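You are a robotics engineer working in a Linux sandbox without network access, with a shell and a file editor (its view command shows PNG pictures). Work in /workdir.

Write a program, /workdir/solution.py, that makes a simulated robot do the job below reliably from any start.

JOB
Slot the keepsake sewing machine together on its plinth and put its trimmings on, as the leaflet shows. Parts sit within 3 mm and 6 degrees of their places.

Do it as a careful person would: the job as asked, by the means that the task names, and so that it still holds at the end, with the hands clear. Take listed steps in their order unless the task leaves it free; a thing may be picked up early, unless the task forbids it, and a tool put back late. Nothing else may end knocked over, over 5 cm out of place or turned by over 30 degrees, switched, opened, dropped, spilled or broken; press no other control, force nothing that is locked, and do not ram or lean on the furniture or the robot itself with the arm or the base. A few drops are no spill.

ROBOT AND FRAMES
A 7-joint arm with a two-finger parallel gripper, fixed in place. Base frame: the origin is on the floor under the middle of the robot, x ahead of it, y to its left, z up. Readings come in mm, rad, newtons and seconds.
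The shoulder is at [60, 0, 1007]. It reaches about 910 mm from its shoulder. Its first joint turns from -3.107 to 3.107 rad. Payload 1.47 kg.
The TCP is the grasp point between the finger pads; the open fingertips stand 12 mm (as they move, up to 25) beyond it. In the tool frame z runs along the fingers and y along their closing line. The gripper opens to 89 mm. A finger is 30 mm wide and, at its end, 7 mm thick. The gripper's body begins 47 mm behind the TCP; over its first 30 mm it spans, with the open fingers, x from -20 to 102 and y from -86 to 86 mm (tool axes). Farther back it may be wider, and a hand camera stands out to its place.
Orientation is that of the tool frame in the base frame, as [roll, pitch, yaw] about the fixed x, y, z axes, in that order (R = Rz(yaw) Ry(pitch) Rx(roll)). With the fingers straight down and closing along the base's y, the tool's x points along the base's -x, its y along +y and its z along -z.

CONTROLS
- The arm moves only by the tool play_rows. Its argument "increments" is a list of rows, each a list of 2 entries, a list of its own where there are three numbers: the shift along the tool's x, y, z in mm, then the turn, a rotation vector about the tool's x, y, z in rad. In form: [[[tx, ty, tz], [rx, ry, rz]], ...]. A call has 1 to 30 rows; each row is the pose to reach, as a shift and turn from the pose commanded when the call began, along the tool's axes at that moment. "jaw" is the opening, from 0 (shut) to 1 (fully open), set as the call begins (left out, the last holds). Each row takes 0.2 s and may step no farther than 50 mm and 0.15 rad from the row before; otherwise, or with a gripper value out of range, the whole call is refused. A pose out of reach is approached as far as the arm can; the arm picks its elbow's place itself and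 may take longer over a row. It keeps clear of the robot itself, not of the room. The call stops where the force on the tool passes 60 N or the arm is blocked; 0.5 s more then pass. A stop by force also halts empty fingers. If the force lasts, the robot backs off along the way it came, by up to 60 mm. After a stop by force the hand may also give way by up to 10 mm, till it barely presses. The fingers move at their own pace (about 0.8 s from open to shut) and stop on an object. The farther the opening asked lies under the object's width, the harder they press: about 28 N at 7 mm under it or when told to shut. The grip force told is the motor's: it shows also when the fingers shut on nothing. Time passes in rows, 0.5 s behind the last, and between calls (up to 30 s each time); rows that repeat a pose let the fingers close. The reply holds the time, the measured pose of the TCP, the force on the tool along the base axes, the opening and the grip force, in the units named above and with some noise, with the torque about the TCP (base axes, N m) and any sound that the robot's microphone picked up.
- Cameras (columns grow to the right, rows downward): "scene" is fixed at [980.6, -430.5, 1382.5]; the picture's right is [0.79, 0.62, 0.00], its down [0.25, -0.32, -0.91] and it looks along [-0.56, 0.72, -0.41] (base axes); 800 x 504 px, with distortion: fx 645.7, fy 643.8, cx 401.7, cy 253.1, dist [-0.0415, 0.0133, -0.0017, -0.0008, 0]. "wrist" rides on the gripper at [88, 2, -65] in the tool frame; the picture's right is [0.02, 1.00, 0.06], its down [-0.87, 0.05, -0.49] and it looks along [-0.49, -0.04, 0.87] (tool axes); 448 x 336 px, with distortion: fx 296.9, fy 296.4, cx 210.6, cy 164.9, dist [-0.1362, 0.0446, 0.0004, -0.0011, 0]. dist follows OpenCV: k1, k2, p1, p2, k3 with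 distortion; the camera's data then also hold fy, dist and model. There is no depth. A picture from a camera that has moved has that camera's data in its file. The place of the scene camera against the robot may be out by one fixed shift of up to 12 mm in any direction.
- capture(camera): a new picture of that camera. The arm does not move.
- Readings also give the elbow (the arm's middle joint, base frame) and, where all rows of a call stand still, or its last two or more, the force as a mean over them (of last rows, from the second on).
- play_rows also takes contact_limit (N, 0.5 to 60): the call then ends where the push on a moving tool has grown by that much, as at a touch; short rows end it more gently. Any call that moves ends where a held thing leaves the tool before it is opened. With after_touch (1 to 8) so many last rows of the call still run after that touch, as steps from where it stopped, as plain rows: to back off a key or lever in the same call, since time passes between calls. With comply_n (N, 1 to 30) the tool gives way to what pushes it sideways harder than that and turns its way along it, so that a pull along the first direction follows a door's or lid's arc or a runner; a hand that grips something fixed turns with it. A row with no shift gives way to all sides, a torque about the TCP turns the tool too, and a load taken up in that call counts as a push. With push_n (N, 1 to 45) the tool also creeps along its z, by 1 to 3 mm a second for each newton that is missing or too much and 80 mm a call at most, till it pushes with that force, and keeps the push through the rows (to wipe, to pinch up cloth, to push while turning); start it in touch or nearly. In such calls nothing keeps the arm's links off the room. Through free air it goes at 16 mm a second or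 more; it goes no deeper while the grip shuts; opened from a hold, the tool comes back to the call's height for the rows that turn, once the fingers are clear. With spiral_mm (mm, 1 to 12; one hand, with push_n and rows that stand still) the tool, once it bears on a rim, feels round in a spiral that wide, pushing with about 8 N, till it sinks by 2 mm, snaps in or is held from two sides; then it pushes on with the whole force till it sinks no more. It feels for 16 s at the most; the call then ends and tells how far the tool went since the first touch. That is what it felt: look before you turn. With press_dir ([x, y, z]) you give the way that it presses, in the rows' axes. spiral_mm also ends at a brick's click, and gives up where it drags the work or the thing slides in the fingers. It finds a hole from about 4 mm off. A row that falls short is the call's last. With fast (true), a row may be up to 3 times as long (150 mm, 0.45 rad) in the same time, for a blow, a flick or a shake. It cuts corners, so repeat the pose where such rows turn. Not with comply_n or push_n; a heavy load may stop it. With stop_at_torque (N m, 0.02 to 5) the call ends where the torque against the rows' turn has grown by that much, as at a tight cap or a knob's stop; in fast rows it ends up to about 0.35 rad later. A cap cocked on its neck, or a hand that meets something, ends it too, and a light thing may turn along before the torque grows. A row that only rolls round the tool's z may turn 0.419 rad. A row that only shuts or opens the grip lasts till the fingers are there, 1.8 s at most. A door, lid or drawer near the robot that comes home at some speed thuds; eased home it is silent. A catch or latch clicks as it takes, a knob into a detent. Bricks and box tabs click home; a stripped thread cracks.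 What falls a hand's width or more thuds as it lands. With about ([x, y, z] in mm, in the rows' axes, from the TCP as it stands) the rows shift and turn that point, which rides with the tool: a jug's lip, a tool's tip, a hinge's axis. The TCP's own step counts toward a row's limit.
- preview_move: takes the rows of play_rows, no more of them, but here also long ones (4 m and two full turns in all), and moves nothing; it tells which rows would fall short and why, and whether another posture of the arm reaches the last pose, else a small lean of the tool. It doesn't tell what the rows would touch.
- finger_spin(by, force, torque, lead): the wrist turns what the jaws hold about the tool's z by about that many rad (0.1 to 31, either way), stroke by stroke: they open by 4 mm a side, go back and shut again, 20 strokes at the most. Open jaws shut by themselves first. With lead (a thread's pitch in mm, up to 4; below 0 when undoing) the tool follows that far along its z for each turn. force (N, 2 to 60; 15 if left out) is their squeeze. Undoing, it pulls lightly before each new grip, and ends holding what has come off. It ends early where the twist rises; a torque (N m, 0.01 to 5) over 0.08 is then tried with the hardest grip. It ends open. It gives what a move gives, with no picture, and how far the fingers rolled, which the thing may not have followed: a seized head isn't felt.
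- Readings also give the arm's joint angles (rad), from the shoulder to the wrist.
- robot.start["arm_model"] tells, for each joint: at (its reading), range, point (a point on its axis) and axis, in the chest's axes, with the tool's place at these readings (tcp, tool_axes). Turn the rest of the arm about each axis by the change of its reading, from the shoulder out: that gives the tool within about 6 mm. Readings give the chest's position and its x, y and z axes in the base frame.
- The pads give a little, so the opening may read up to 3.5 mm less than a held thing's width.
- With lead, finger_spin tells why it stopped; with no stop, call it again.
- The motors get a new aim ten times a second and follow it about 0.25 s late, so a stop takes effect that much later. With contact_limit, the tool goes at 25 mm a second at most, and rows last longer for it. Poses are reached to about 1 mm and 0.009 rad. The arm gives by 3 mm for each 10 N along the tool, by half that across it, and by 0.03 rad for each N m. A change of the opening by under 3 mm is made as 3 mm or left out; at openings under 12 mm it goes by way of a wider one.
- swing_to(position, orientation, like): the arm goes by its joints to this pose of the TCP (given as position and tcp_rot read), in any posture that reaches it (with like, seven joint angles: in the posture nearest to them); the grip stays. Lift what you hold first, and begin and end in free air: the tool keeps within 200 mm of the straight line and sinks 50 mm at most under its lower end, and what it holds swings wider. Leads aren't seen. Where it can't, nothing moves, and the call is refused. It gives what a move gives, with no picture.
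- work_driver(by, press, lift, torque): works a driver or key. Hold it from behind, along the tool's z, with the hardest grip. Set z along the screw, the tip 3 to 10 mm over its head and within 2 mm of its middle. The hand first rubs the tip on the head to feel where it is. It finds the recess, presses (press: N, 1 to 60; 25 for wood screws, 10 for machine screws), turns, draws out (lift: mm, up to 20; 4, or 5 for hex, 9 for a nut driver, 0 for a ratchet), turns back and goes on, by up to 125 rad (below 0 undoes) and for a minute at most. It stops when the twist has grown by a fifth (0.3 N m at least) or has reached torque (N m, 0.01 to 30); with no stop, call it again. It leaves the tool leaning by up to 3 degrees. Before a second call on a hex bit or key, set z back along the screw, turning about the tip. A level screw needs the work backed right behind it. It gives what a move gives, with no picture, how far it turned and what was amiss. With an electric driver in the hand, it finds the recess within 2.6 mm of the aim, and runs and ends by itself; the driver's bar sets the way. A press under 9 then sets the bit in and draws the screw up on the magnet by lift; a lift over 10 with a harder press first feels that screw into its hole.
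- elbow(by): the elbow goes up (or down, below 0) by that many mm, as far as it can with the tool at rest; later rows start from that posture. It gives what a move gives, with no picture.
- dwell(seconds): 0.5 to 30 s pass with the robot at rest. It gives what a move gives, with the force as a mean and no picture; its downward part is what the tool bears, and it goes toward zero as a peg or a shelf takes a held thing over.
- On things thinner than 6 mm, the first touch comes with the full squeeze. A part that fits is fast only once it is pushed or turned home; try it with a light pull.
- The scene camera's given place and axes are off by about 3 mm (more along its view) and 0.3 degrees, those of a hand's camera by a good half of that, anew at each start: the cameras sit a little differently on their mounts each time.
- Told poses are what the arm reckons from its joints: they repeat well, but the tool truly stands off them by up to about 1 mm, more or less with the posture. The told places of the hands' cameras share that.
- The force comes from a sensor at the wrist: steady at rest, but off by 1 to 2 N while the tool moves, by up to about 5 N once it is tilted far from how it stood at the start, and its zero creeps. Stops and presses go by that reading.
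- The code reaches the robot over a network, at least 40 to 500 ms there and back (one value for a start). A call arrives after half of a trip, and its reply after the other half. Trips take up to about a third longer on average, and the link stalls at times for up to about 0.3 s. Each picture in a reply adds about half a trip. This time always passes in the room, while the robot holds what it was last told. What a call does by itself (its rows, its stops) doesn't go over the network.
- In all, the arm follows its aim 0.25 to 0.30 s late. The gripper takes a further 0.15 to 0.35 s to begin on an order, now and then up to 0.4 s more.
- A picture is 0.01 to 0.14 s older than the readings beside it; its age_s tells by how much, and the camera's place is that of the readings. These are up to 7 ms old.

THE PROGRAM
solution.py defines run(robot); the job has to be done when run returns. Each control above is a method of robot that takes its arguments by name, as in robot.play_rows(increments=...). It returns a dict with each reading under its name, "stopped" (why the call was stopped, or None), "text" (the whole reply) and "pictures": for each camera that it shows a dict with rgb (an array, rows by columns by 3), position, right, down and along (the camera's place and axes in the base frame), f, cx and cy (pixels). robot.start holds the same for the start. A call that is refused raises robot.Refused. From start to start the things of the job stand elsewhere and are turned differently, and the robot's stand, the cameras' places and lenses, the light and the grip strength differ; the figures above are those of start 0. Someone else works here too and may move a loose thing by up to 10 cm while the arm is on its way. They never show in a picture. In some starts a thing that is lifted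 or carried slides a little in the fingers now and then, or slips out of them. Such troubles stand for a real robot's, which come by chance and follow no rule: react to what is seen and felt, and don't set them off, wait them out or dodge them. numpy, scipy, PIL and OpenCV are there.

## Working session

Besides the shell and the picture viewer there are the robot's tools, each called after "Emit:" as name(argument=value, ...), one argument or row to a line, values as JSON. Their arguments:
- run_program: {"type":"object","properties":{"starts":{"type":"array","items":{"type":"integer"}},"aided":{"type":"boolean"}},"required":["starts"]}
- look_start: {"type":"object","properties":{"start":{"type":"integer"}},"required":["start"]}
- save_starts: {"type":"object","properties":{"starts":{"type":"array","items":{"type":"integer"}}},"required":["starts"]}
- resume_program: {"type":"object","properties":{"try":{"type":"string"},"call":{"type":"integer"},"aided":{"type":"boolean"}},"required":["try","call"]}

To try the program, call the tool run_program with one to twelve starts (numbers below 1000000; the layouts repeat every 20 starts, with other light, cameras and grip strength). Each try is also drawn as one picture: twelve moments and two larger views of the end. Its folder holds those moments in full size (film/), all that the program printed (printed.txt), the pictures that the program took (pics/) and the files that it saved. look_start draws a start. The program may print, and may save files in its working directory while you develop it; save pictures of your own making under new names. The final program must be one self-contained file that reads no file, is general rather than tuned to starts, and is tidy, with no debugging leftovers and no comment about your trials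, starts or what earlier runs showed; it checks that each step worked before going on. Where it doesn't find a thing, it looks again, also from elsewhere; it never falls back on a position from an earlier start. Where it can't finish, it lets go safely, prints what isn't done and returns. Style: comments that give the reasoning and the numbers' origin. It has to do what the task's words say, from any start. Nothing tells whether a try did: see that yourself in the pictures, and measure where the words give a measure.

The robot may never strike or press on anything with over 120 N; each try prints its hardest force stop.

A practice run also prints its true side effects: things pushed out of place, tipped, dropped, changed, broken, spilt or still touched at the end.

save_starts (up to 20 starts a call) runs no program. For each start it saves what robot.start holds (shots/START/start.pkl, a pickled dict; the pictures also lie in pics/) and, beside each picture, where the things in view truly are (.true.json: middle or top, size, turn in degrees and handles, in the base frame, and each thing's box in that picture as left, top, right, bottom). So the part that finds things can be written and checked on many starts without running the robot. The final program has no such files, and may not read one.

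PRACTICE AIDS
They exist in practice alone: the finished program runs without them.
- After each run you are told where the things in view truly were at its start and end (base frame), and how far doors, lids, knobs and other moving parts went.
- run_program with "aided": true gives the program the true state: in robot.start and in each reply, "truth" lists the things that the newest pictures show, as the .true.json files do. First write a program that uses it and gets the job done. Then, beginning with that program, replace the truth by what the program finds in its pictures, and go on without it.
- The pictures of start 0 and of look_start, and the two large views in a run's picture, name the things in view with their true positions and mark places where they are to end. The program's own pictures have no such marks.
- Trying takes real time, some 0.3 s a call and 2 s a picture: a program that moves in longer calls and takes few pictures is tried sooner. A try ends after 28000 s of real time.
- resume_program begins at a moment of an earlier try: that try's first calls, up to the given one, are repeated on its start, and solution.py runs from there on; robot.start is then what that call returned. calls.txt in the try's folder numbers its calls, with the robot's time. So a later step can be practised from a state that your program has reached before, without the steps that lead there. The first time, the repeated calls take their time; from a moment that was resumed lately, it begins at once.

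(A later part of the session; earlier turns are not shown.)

View /workdir/pics/z.png

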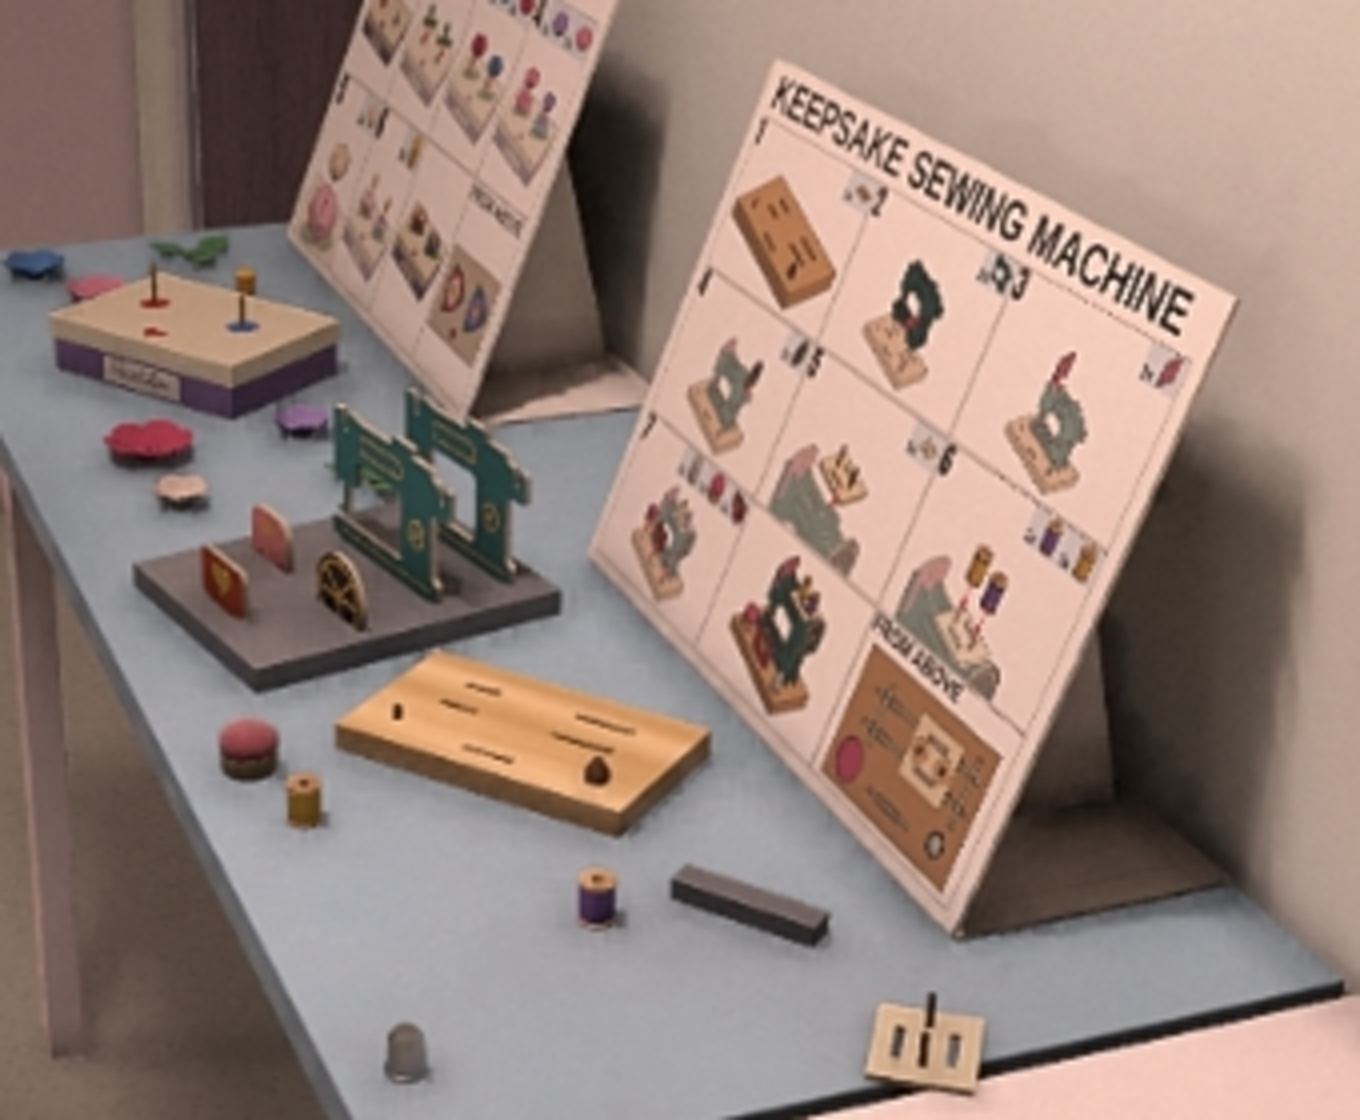

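View /workdir/pics/m0.png

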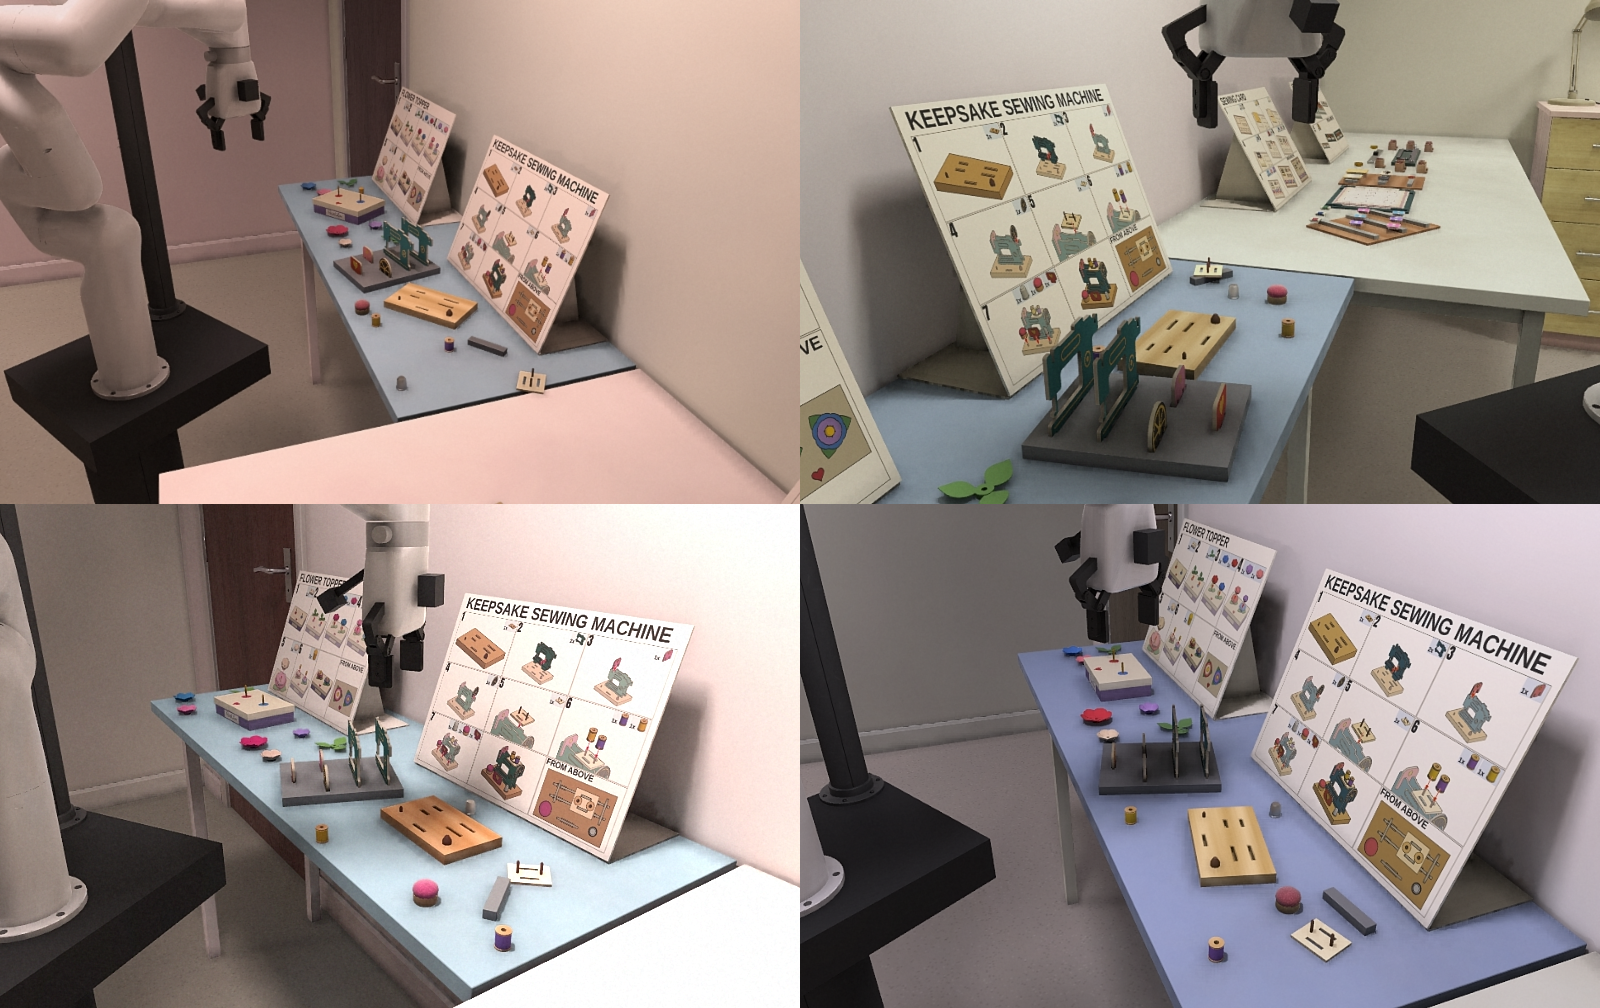

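View /workdir/pics/m4.png

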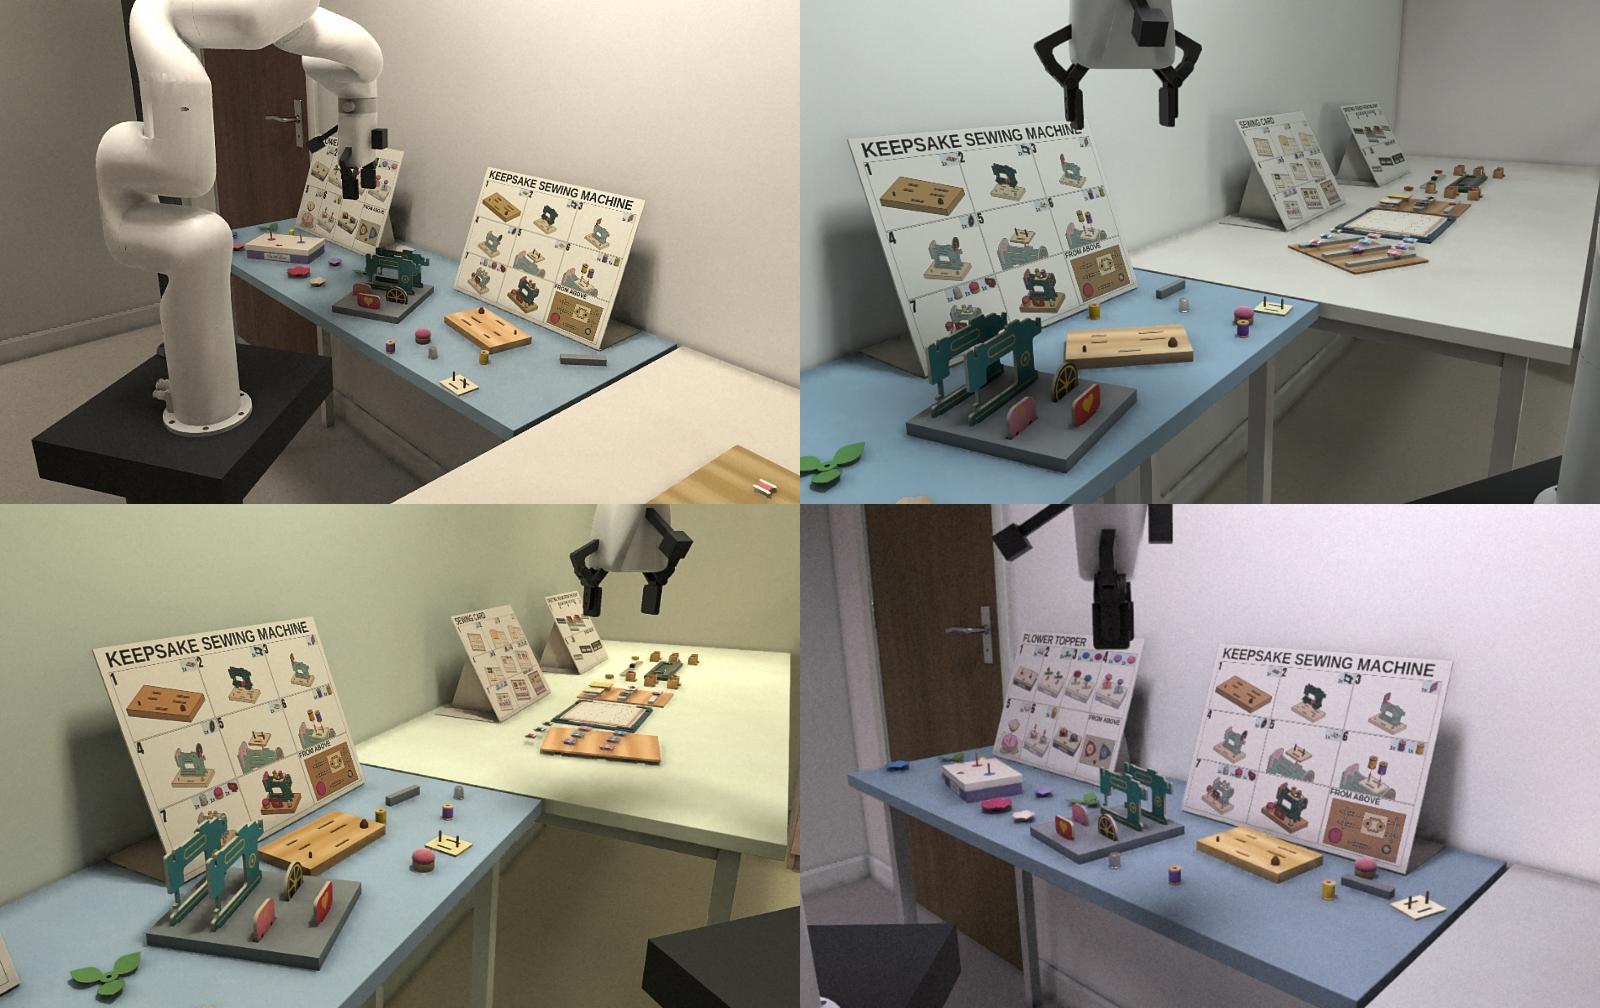

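View /workdir/pics/m8.png

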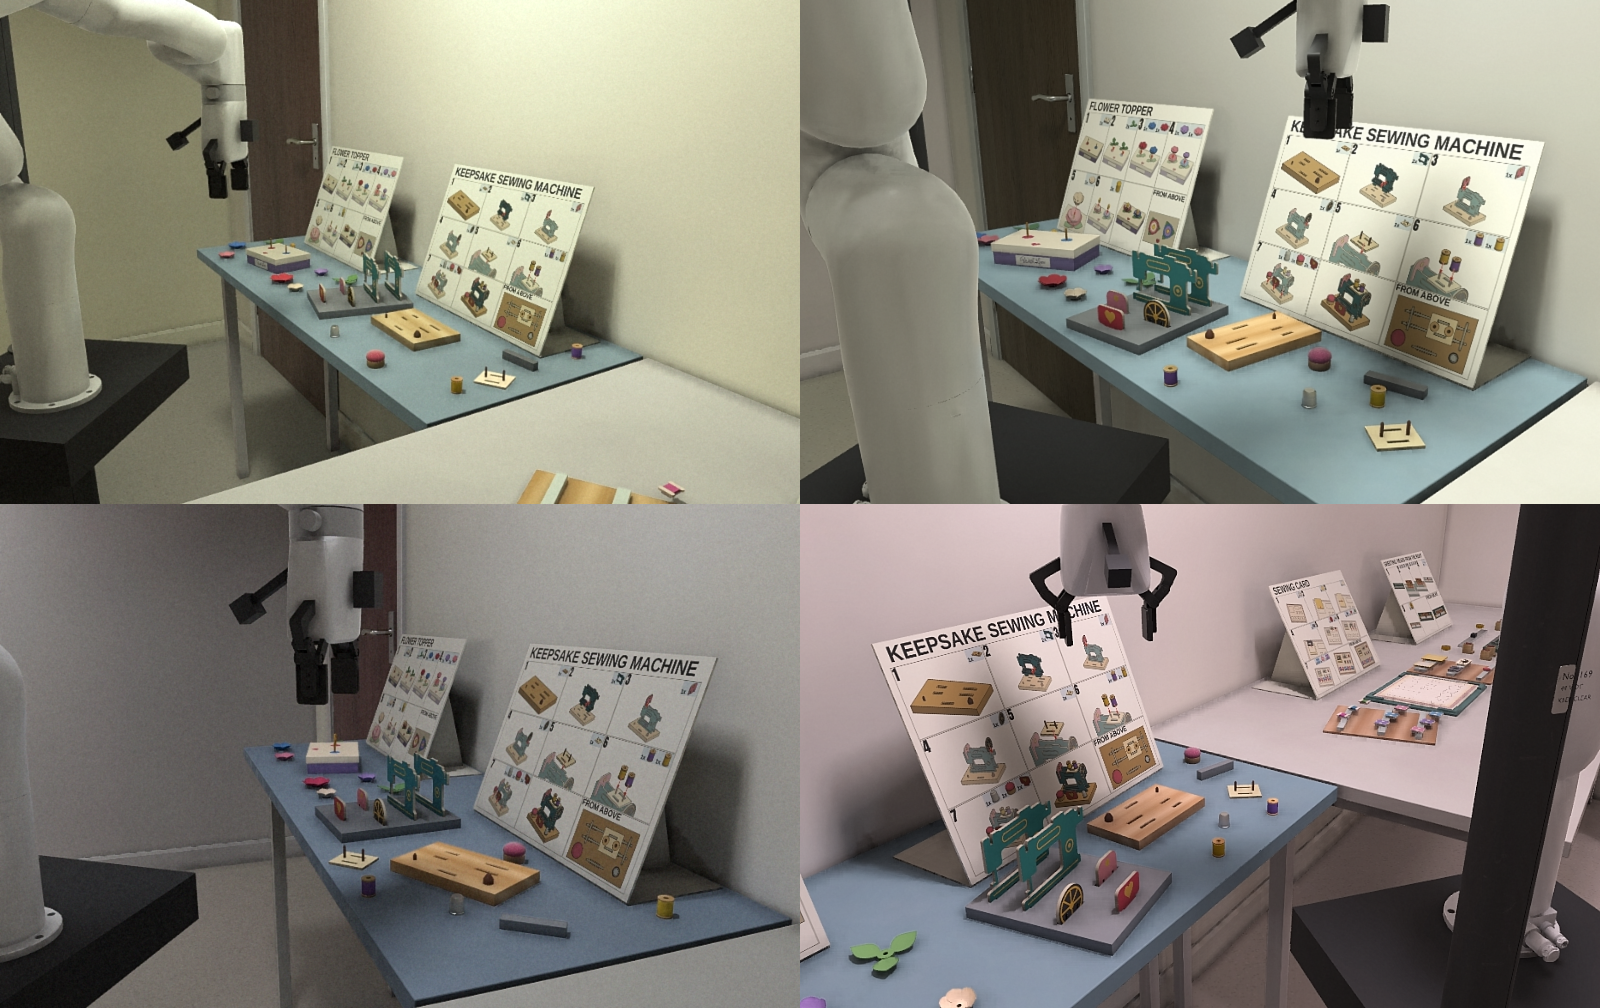

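View /workdir/pics/m12.png

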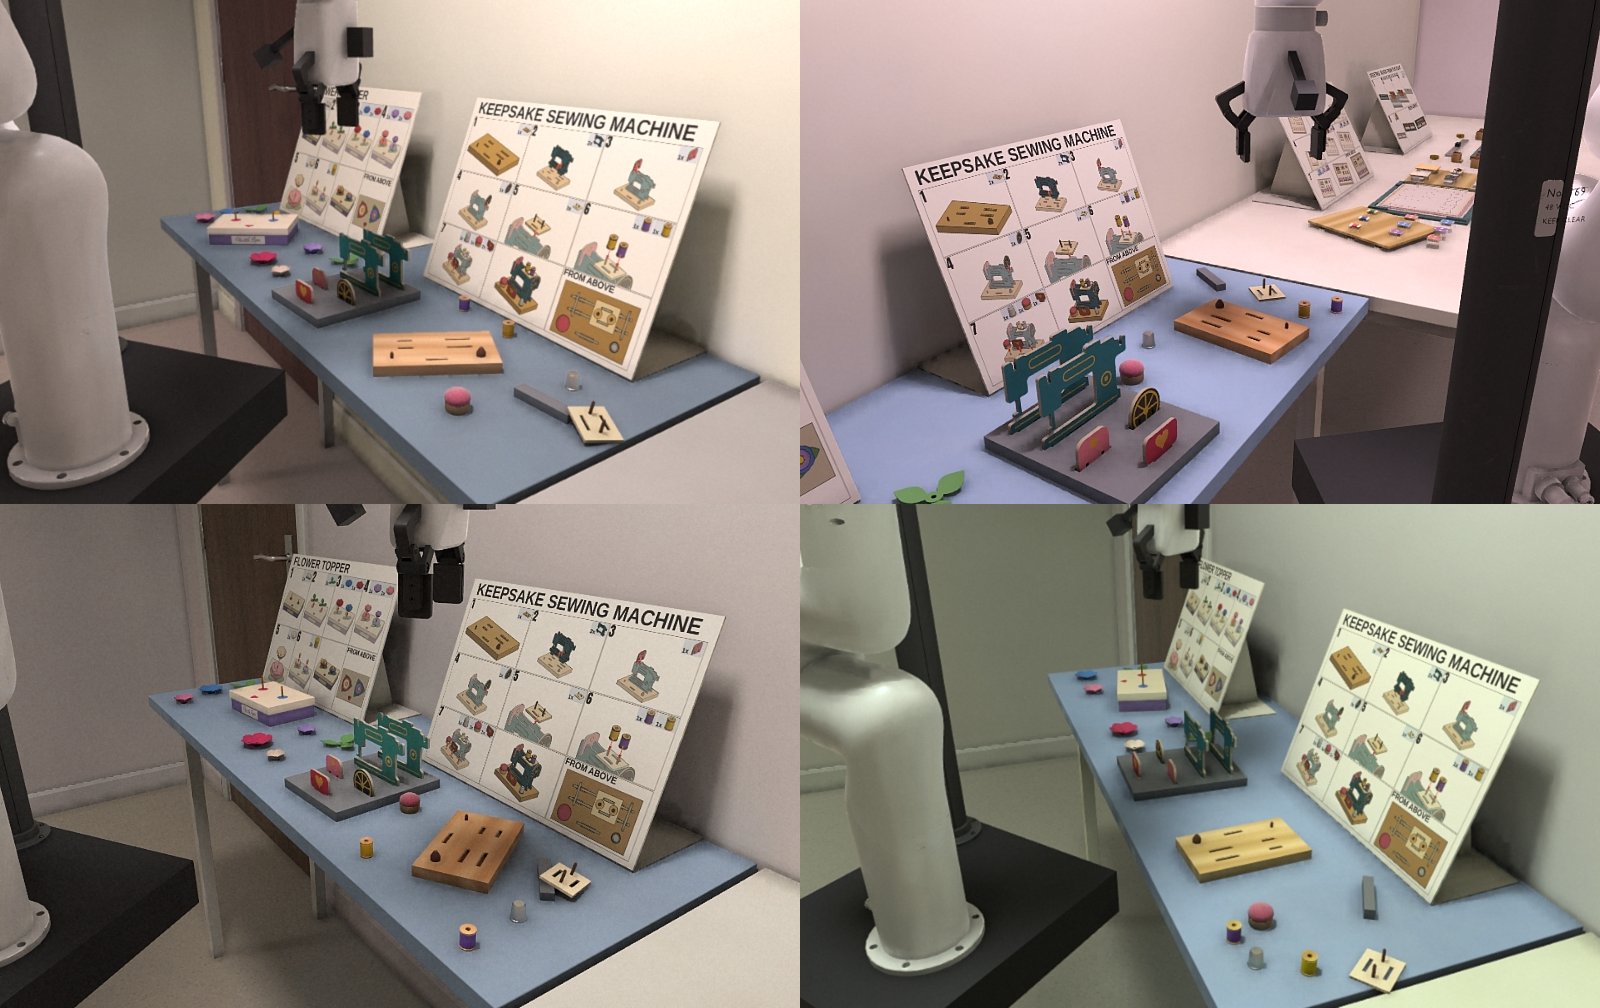

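View /workdir/pics/m16.png

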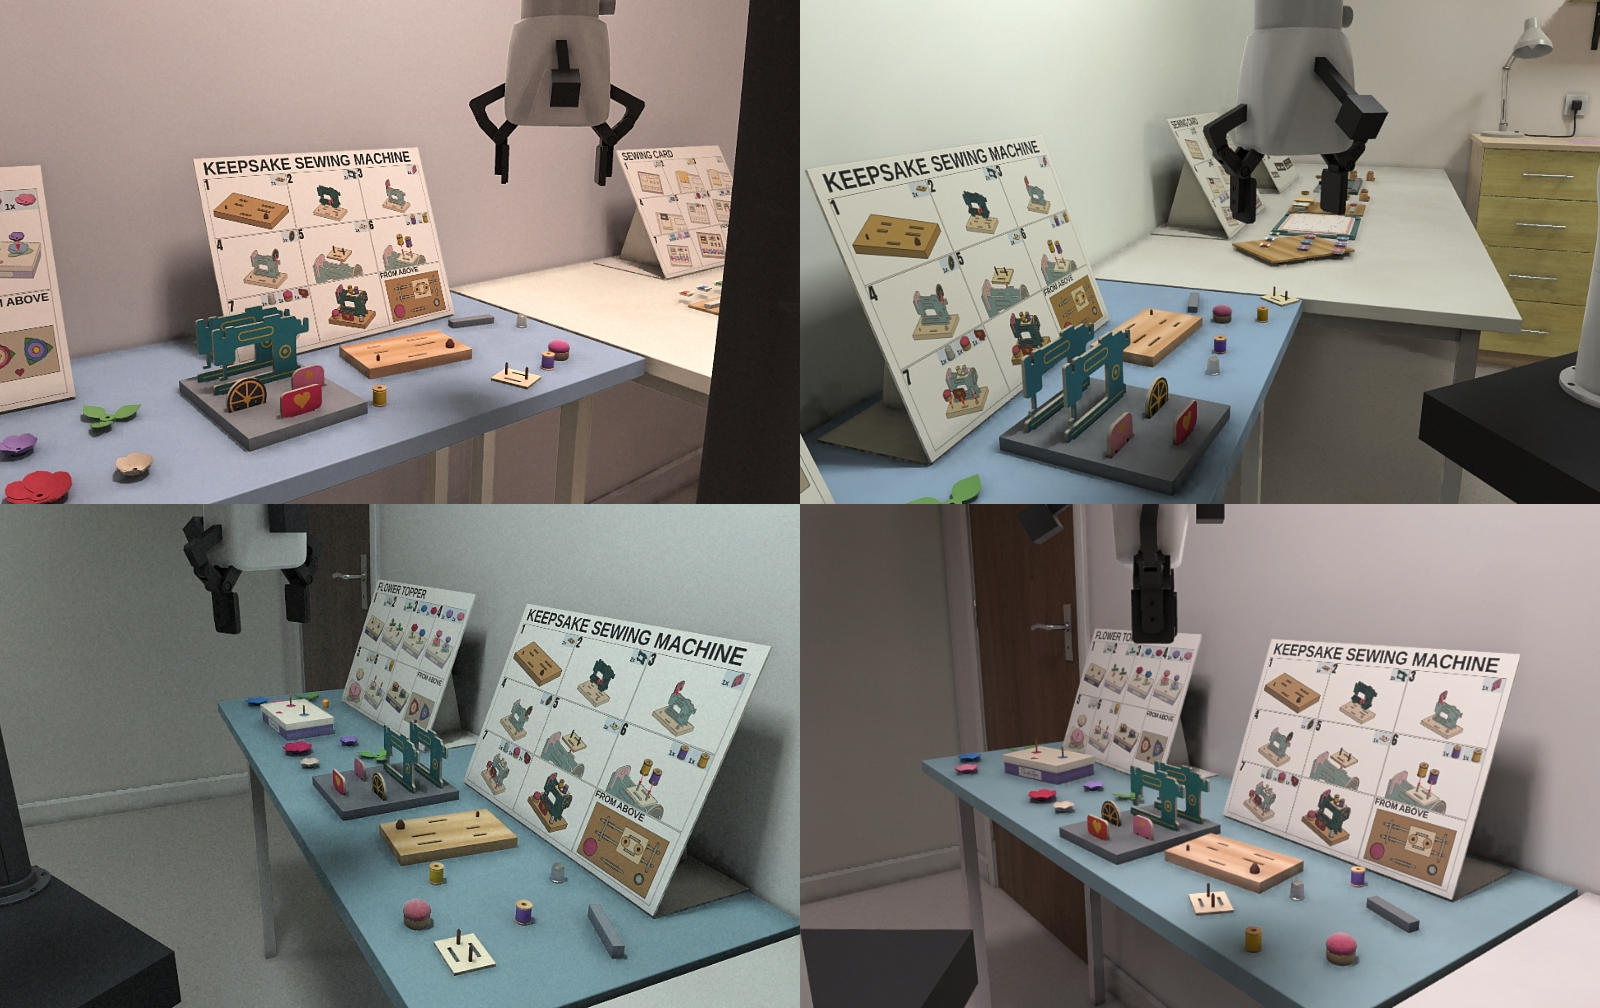

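```bash
cd /workdir; python -c "
import pickle,json
names=['slotted plinth','grey parts stand','machine side','pink head plate','hand wheel','heart sign','spool deck','grey rest','keepsake leaflet']
for i in range(20):
    d={}
    for c in ['scene','wrist']:
        for t in json.load(open(f'shots/{i}/pics/000_{c}.true.json'))['things']:
            d[(t['name'],tuple(t['centre']))]=t
    s=pickle.load(open(f'shots/{i}/start.pkl','rb'))
    print(i,s['position'],s['tcp_rot'],s['pictures']['scene']['position'],s['pictures']['wrist']['f'])
    print('   ',' | '.join(f\"{t['name'].split()[-1]} {[int(x) for x in t['centre']]} {int(t['yaw'])} {t['tilt'] or ''}\" for t in d.values() if t['name'] in names), [t['size'][0] for t in d.values() if 'plinth' in t['name']], [(t['name'],t['tilt']) for t in d.values() if t['tilt']])
"
```

```text
0 [-46.4, 360.4, 1068.4] [-3.141, 0.0, -3.142] [ 980.6 -430.5 1382.5] 296.9
    plinth [313, 520, 751] 5  | side [161, 671, 791] -22  | side [143, 626, 791] -22  | plate [78, 596, 762] 158  | wheel [156, 565, 765] 158  | sign [99, 532, 762] 158  | deck [600, 414, 748] 112  | stand [127, 603, 745] -22  [166.0] []
1 [241.4, 361.6, 1042.7] [3.141, 0.002, -3.141] [-299.2  638.6 1093.4] 314.2
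    plinth [426, 371, 748] -42  | side [314, 526, 786] -34  | side [287, 487, 786] -34  | plate [286, 426, 758] 146  | wheel [218, 472, 761] 146  | sign [224, 406, 759] 146  | deck [656, 235, 757] -26  | stand [266, 468, 742] -34  | leaflet [592, 490, 888] -43  [163.0] []
2 [362.4, 346.3, 971.6] [3.142, 0.0, -3.14] [ 674.9 -392.7 1147.4] 279.7
    plinth [411, 382, 747] -35  | side [263, 517, 785] -55  | side [224, 489, 785] -55  | plate [155, 501, 757] 125  | wheel [202, 433, 760] 125  | sign [137, 437, 758] 125  | deck [556, 314, 744] 16  | leaflet [500, 563, 881] -33  | rest [535, 241, 740] -88  | stand [198, 480, 741] -55  [162.0] []
3 [238.8, 412.0, 1003.2] [3.14, 0.0, 3.14] [ 797.  -207.3 1231.2] 303.3
    plinth [417, 404, 745] -48  | side [268, 558, 782] -49  | side [233, 528, 782] -49  | plate [165, 532, 755] 131  | wheel [217, 471, 758] 131  | sign [154, 469, 755] 131  | deck [594, 320, 742] -14  | stand [209, 516, 739] -49  | leaflet [534, 589, 884] -32  [158.0] []
4 [117.5, 483.8, 980.9] [3.142, 0.0, 3.141] [ 590.  -725.  1269.6] 292.5
    plinth [397, 411, 745] 135  | side [177, 572, 783] -7  | side [171, 525, 783] -7  | plate [118, 482, 755] 173  | wheel [198, 472, 758] 173  | sign [153, 428, 756] 173  | deck [393, 199, 742] -39  | stand [161, 500, 739] -7  [159.0] []
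5 [445.9, 289.8, 1060.1] [-3.142, 0.0, -3.142] [-233.8  493.9 1103.4] 309.3
    plinth [554, 261, 762] -103  | side [482, 458, 799] -43  | side [450, 424, 799] -43  | plate [382, 421, 772] 137  | wheel [440, 366, 775] 137  | sign [378, 357, 772] 137  | deck [618, 9, 759] 43  | stand [427, 410, 756] -43  | leaflet [738, 379, 889] -56  [158.0] []
6 [446.3, 80.8, 1070.7] [3.142, 0.0, 3.141] [-329.5  656.  1149.3] 278.6
    plinth [487, 507, 761] -53  | side [375, 675, 800] -31  | side [350, 633, 800] -31  | plate [281, 615, 771] 149  | wheel [353, 572, 774] 149  | sign [291, 548, 772] 149  | deck [431, 340, 758] 34  | rest [618, 345, 755] -61 90 [165.0] [('grey rest', 90)]
7 [363.6, 145.1, 1079.2] [3.142, 0.0, 3.141] [ 409.4 -505.4 1115. ] 262.4
    plinth [544, 398, 754] -52  | side [382, 543, 792] -53  | side [344, 515, 792] -53  | plate [274, 524, 764] 127  | wheel [323, 457, 767] 127  | sign [258, 459, 765] 127  | deck [716, 220, 751] 24  [163.0] []
8 [227.4, 300.2, 1011.1] [-3.141, 0.0, 3.141] [ 706.7 -811.9 1169. ] 320.4
    plinth [552, 349, 749] -53  | side [484, 532, 789] -65  | side [440, 511, 789] -65  | plate [371, 535, 760] 115  | wheel [407, 458, 763] 115  | sign [343, 473, 761] 115  | deck [704, 150, 746] 159  | stand [412, 506, 743] -65  [167.0] []
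9 [282.4, 385.1, 1053.4] [-3.142, 0.0, 3.141] [ 423.3 -351.3 1122.7] 249.9
    plinth [168, 496, 746] -124  | side [22, 591, 785] -19  | side [7, 545, 785] -19  | plate [-57, 513, 757] 161  | wheel [22, 486, 760] 161  | sign [-33, 451, 757] 161  | deck [381, 310, 743] 26  | leaflet [311, 619, 878] -30  | rest [369, 424, 739] -16  | stand [-9, 522, 740] -19  [164.0] []
10 [375.0, 160.3, 992.9] [3.142, 0.0, 3.14] [ 630.5 -514.9 1062. ] 253.5
    plinth [500, 293, 755] -28  | side [404, 534, 794] -54  | side [365, 505, 794] -54  | plate [294, 514, 765] 126  | wheel [344, 447, 768] 126  | sign [278, 450, 766] 126  | deck [348, 308, 752] -13  | rest [596, 161, 747] -4  | stand [339, 494, 749] -54  | leaflet [640, 457, 881] -56  [165.0] []
11 [362.7, 385.7, 1043.4] [-3.142, 0.0, -3.141] [-443.8  501.  1207. ] 298.5
    plinth [434, 332, 758] 130  | side [307, 517, 797] -39  | side [277, 480, 797] -39  | plate [271, 419, 769] -39  | wheel [207, 471, 772] -39  | sign [208, 405, 769] 141  | deck [478, 164, 755] 77  | leaflet [518, 474, 892] -47  | stand [255, 463, 752] -39  | rest [564, 185, 753] -65 90 [163.0] [('grey rest', 90)]
12 [160.0, 371.8, 1032.0] [-3.141, 0.0, 3.141] [ 568.1 -405.9 1124. ] 300.1
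    plinth [325, 321, 750] 24  | side [169, 528, 789] -32  | side [144, 488, 789] -32  | plate [76, 472, 761] 148  | wheel [145, 428, 764] 148  | sign [84, 407, 761] 148  | deck [539, 217, 754] -61 12 | stand [124, 470, 745] -32  | leaflet [435, 535, 891] -37  [161.0] [('spool deck', 12)]
13 [412.1, 173.1, 1012.7] [-3.141, 0.0, -3.138] [-438.6  410.5 1185.8] 310.5
    plinth [411, 223, 763] 42  | side [243, 475, 803] -42  | side [210, 438, 803] -42  | plate [138, 433, 774] 138  | wheel [201, 376, 777] 138  | sign [135, 366, 775] 138  | deck [543, 151, 761] 5  | rest [608, 233, 756] 16  | leaflet [492, 477, 885] -41  | stand [187, 422, 758] -42  [167.0] []
14 [469.5, 254.4, 1084.7] [-3.141, 0.0, -3.141] [ 684.6 -364.7 1173.4] 272.0
    plinth [491, 361, 758] -93  | side [317, 558, 798] -31  | side [292, 517, 798] -31  | plate [223, 498, 769] 149  | wheel [295, 455, 772] 149  | sign [233, 432, 769] 149  | deck [619, 326, 763] 73 14 | rest [594, 325, 750] -77  | leaflet [549, 573, 897] -34  [165.0] [('spool deck', 14)]
15 [79.5, 487.4, 1058.4] [-3.142, 0.0, 3.142] [ 628.1 -361.  1221.1] 313.3
    plinth [281, 342, 752] -128  | side [129, 558, 790] -42  | side [97, 523, 790] -42  | plate [88, 464, 763] 138  | wheel [28, 519, 765] -42  | sign [25, 454, 763] 138  | deck [510, 208, 749] 86  | stand [74, 508, 747] -42  [160.0] []
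16 [413.7, 207.8, 1026.7] [-3.141, 0.0, 3.141] [-308.9  260.2 1088.3] 271.6
    plinth [583, 380, 763] -53  | side [464, 567, 801] -43  | side [432, 533, 801] -43  | plate [422, 475, 773] 137  | wheel [364, 529, 776] 137  | sign [360, 465, 774] 137  | deck [529, 230, 760] 63  | stand [410, 518, 757] -43  | leaflet [687, 511, 887] -42  | rest [747, 296, 755] -59  [159.0] []
17 [126.5, 446.6, 997.2] [-3.141, 0.0, 3.141] [-369.2  766.4 1098.2] 268.7
    plinth [463, 457, 753] 131  | side [293, 627, 793] -48  | side [257, 594, 793] -48  | plate [185, 596, 764] 132  | wheel [241, 534, 767] 132  | sign [175, 530, 764] 132  | deck [536, 185, 750] -168  | stand [232, 581, 747] -48  | leaflet [453, 682, 883] -42  [166.0] []
18 [162.4, 370.3, 1066.3] [-3.14, 0.0, 3.141] [ 683.3  -83.3 1145.8] 315.5
    plinth [262, 580, 762] -126  | side [131, 726, 801] -29  | side [108, 684, 801] -29  | plate [40, 664, 773] 151  | wheel [112, 623, 776] 151  | sign [51, 598, 773] 151  | deck [409, 381, 759] -35  | stand [88, 664, 756] -29  [164.0] []
19 [368.7, 132.1, 1060.7] [3.141, 0.0, 3.14] [ 397.8 -424.2 1072.1] 303.4
    plinth [450, 397, 752] -43  | side [379, 564, 791] -49  | side [343, 533, 791] -49  | plate [327, 475, 763] -49  | wheel [274, 537, 765] -49  | sign [263, 472, 763] 131  | deck [418, 280, 749] 99  | rest [618, 240, 745] -65  [161.0] []
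```

Emit:
look_start(
  start=9,
)

```text
time_s: 0.0
position: [282.4, 385.1, 1053.4]
tcp_rot: [-3.142, 0.0, 3.141]
ft_force: [0.0, 0.0, 0.0]
torque: [0.0, 0.0, 0.0]
finger_gap: 88.9
gripper_force: 0.1
joint angles: [1.019, -0.119, 0.024, 1.923, 0.003, 1.337, -2.098]
elbow: [68.0, 16.1, 1303.9]
chest position: [0.1, 0.0, 1007.0]
chest axes: [[1.0, 0.0005, 0.0], [-0.0005, 1.0, 0.0], [0.0, 0.0, 1.0]]
pictures: runs/002_start9/pics/000_scene.png, runs/002_start9/pics/000_wrist.png
```

```bash
cd /workdir; python -c "
import cv2,numpy as np
ims=[cv2.imread(f'/workdir/shots/{i}/pics/000_wrist.png') for i in range(20)]
print(set(i.shape for i in ims))
cv2.imwrite('/workdir/pics/w.png',np.vstack([np.hstack(ims[k:k+4]) for k in range(0,12,4)]))
import pickle
from scipy.spatial.transform import Rotation as Ro
for i in range(20):
    s=pickle.load(open(f'shots/{i}/start.pkl','rb'))
    R=Ro.from_euler('xyz',s['tcp_rot']).as_matrix();w=s['pictures']['wrist']
    print(i,np.round(R.T@(w['position']-s['position']),1),np.round(R.T@w['along'],3),np.round(R.T@w['right'],3),w['f'],w['cx'],w['cy'],w['dist'],w['model'], s['pictures']['scene']['f'],s['pictures']['scene']['model'],s['chest position'])
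"; cat shots/9/pics/000_scene.true.json
```

```text
{(336, 448, 3)}
0 [ 88.2   2.  -66. ] [-0.488 -0.045  0.872] [0.017 0.998 0.061] 296.9 210.6 164.9 [-0.1362  0.0446  0.0004 -0.0011  0.    ] radial 645.7 radial [-0.1, -0.2, 1007.0]
1 [ 83.5   6.  -67.9] [-0.577 -0.062  0.814] [0.017 0.996 0.088] 314.2 233.6 161.6 [-0.121   0.0402 -0.0002  0.001   0.    ] radial 678.7 radial [-0.1, 0.2, 1007.1]
2 [ 84.5   1.3 -64.8] [-0.445  0.045  0.894] [ 0.038  0.999 -0.032] 279.7 233.8 162.8 [-0.1063  0.0266 -0.0003 -0.0024  0.    ] radial 645.7 radial [-0.1, 0.1, 1007.1]
3 [ 93.4   4.  -69.6] [-0.45  -0.024  0.893] [0.035 0.998 0.044] 303.3 230.8 171.1 [-0.1036  0.0347  0.002  -0.0009  0.    ] radial 652.5 radial [-0.1, -0.0, 1007.1]
4 [ 83.1   5.3 -66.3] [-0.523 -0.022  0.852] [-0.036  0.999  0.004] 292.5 225.4 158.2 [-0.1275  0.0125  0.0004  0.0005  0.    ] radial 658.7 radial [0.1, -0.1, 1007.0]
5 [ 87.3   3.  -67.7] [-0.56  -0.045  0.827] [-0.014  0.999  0.045] 309.3 225.7 165.8 [-0.1333  0.0348  0.0012  0.0008  0.    ] radial 665.3 radial [0.1, 0.1, 1007.0]
6 [ 92.2   4.7 -67.2] [-0.477 -0.027  0.878] [0.05  0.997 0.057] 278.6 234.8 172.4 [-0.129   0.0302 -0.0008  0.0002  0.    ] radial 639.3 radial [0.0, -0.0, 1007.2]
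7 [ 90.4  -5.4 -69.8] [-0.586  0.013  0.81 ] [-0.034  0.999 -0.041] 262.4 227.1 172.8 [-0.0845  0.0451  0.0015  0.0006  0.    ] radial 665.3 radial [0.1, -0.0, 1007.1]
8 [ 88.6   3.5 -70.2] [-0.568 -0.033  0.822] [-0.079  0.997 -0.015] 320.4 231.4 176.5 [-0.1     0.0314  0.0001 -0.0003  0.    ] radial 658.7 radial [-0.0, -0.1, 1007.1]
9 [ 91.7  -0.2 -69. ] [-0.535 -0.056  0.843] [-0.098  0.995  0.004] 249.9 227.6 166.0 [-0.0858  0.0291  0.0016  0.0016  0.    ] radial 685.4 radial [0.1, 0.0, 1007.0]
10 [ 83.8  -4.8 -66.4] [-0.46  -0.013  0.888] [-0.053  0.998 -0.014] 253.5 218.7 171.8 [-0.077   0.0244 -0.0016  0.0001  0.    ] radial 671.9 radial [0.1, -0.1, 1007.0]
11 [ 93.2  -1.4 -69.1] [-0.581 -0.002  0.814] [-0.069  0.997 -0.047] 298.5 227.7 162.3 [-0.0717  0.0271 -0.0016 -0.001   0.    ] radial 671.9 radial [0.2, 0.0, 1007.1]
12 [ 86.8   2.3 -65.3] [-0.524  0.032  0.851] [-0.072  0.994 -0.081] 300.1 221.7 176.5 [-0.0957  0.0231  0.0002 -0.0013  0.    ] radial 645.7 radial [-0.0, -0.0, 1007.0]
13 [ 86.4  -3.4 -66.4] [-0.586 -0.062  0.808] [0.014 0.996 0.086] 310.5 212.5 177.1 [-0.104   0.0222  0.0007 -0.0013  0.    ] radial 685.4 radial [-0.2, 0.0, 1007.0]
14 [ 90.    2.1 -68.3] [-0.482 -0.018  0.876] [0.017 0.999 0.03 ] 272.0 232.2 164.2 [-0.089   0.0155  0.0007  0.0012  0.    ] radial 652.2 radial [-0.0, 0.3, 1006.9]
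15 [ 90.3  -1.5 -68.6] [-0.528  0.004  0.849] [0.077 0.996 0.044] 313.3 224.5 163.6 [-0.0871  0.022  -0.0004  0.0001  0.    ] radial 664.5 radial [0.0, 0.1, 1007.1]
16 [ 84.4  -5.9 -68.9] [-0.576 -0.061  0.815] [-0.003  0.997  0.073] 271.6 216.0 166.6 [-0.1131  0.0347 -0.0011  0.0015  0.    ] radial 685.4 radial [-0.1, 0.1, 1006.9]
17 [ 89.7  -0.7 -67.7] [-0.489 -0.014  0.872] [0.084 0.994 0.063] 268.7 220.5 172.1 [-0.0912  0.0172 -0.0004 -0.0009  0.    ] radial 645.7 radial [0.2, 0.0, 1006.9]
18 [ 87.2  -2.9 -70.8] [-0.464  0.014  0.886] [-0.082  0.995 -0.058] 315.5 234.8 159.4 [-0.1203  0.0332  0.0009 -0.0009  0.    ] radial 633.4 radial [0.2, -0.0, 1007.0]
19 [ 86.7  -0.1 -67.2] [-0.514  0.056  0.856] [ 0.048  0.998 -0.036] 303.4 237.4 171.5 [-0.0658  0.0131  0.0011  0.0007  0.    ] radial 665.3 radial [-0.2, -0.1, 1007.0]
{"time_s": 0.0, "things": [{"name": "slotted plinth", "centre": [168.0, 496.0, 746.0], "size": [164.0, 96.0, 27.0], "yaw": -124.0, "tilt": 0, "foot_top_z": [732.0, 760.0], "box": [387, 311, 522, 372]}, {"name": "machine side", "centre": [22.0, 591.0, 785.0], "size": [133.0, 4.0, 96.0], "yaw": -19.0, "tilt": 0, "foot_top_z": [737.0, 833.0], "box": [354, 243, 418, 307]}, {"name": "machine side", "centre": [7.0, 545.0, 785.0], "size": [133.0, 4.0, 96.0], "yaw": -19.0, "tilt": 0, "foot_top_z": [737.0, 833.0], "box": [332, 250, 397, 315]}, {"name": "pink head plate", "centre": [-57.0, 513.0, 757.0], "size": [44.0, 4.0, 41.0], "yaw": 161.0, "tilt": 0, "foot_top_z": [736.0, 777.0], "box": [306, 290, 329, 315]}, {"name": "hand wheel", "centre": [22.0, 486.0, 760.0], "size": [50.0, 4.0, 46.0], "yaw": 161.0, "tilt": 0, "foot_top_z": [736.0, 783.0], "box": [344, 300, 370, 328]}, {"name": "heart sign", "centre": [-33.0, 451.0, 757.0], "size": [52.0, 4.0, 40.0],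 "yaw": 161.0, "tilt": 0, "foot_top_z": [737.0, 777.0], "box": [297, 304, 325, 330]}, {"name": "spool deck", "centre": [381.0, 310.0, 743.0], "size": [52.0, 44.0, 21.0], "yaw": 26.0, "tilt": 0, "foot_top_z": [732.0, 754.0], "box": [565, 420, 626, 452]}, {"name": "yellow miniature spool", "centre": [354.0, 378.0, 743.0], "size": [17.0, 17.0, 21.0], "yaw": -135.0, "tilt": 0, "foot_top_z": [732.0, 754.0], "box": [569, 385, 586, 409]}, {"name": "purple miniature spool", "centre": [107.0, 346.0, 743.0], "size": [17.0, 17.0, 21.0], "yaw": -9.0, "tilt": 0, "foot_top_z": [732.0, 754.0], "box": [363, 365, 378, 387]}, {"name": "pink pincushion", "centre": [269.0, 453.0, 745.0], "size": [31.0, 31.0, 26.0], "yaw": -131.0, "tilt": 0, "foot_top_z": [733.0, 758.0], "box": [508, 347, 532, 372]}, {"name": "silver thimble", "centre": [279.0, 351.0, 743.0], "size": [17.0, 17.0, 20.0], "yaw": 173.0, "tilt": 0, "foot_top_z": [732.0, 753.0], "box": [501, 388, 517, 409]}, {"name": "keepsake leaflet", "centre": [311.0, 619.0, 878.0], "size": [427.0, 148.0, 292.0], "yaw": -30.0, "tilt": 0, "foot_top_z": [733.0, 1024.0], "box": [440, 116, 745, 392]}, {"name": "grey rest", "centre": [369.0, 424.0, 739.0], "size": [76.0, 16.0, 12.0], "yaw": -16.0, "tilt": 0, "foot_top_z": [732.0, 745.0], "box": [563, 370, 628, 400]}, {"name": "grey parts stand", "centre": [-9.0, 522.0, 740.0], "size": [154.0, 193.0, 15.0], "yaw": -19.0, "tilt": 0, "foot_top_z": [732.0, 748.0], "box": [266, 286, 429, 356]}]}
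```

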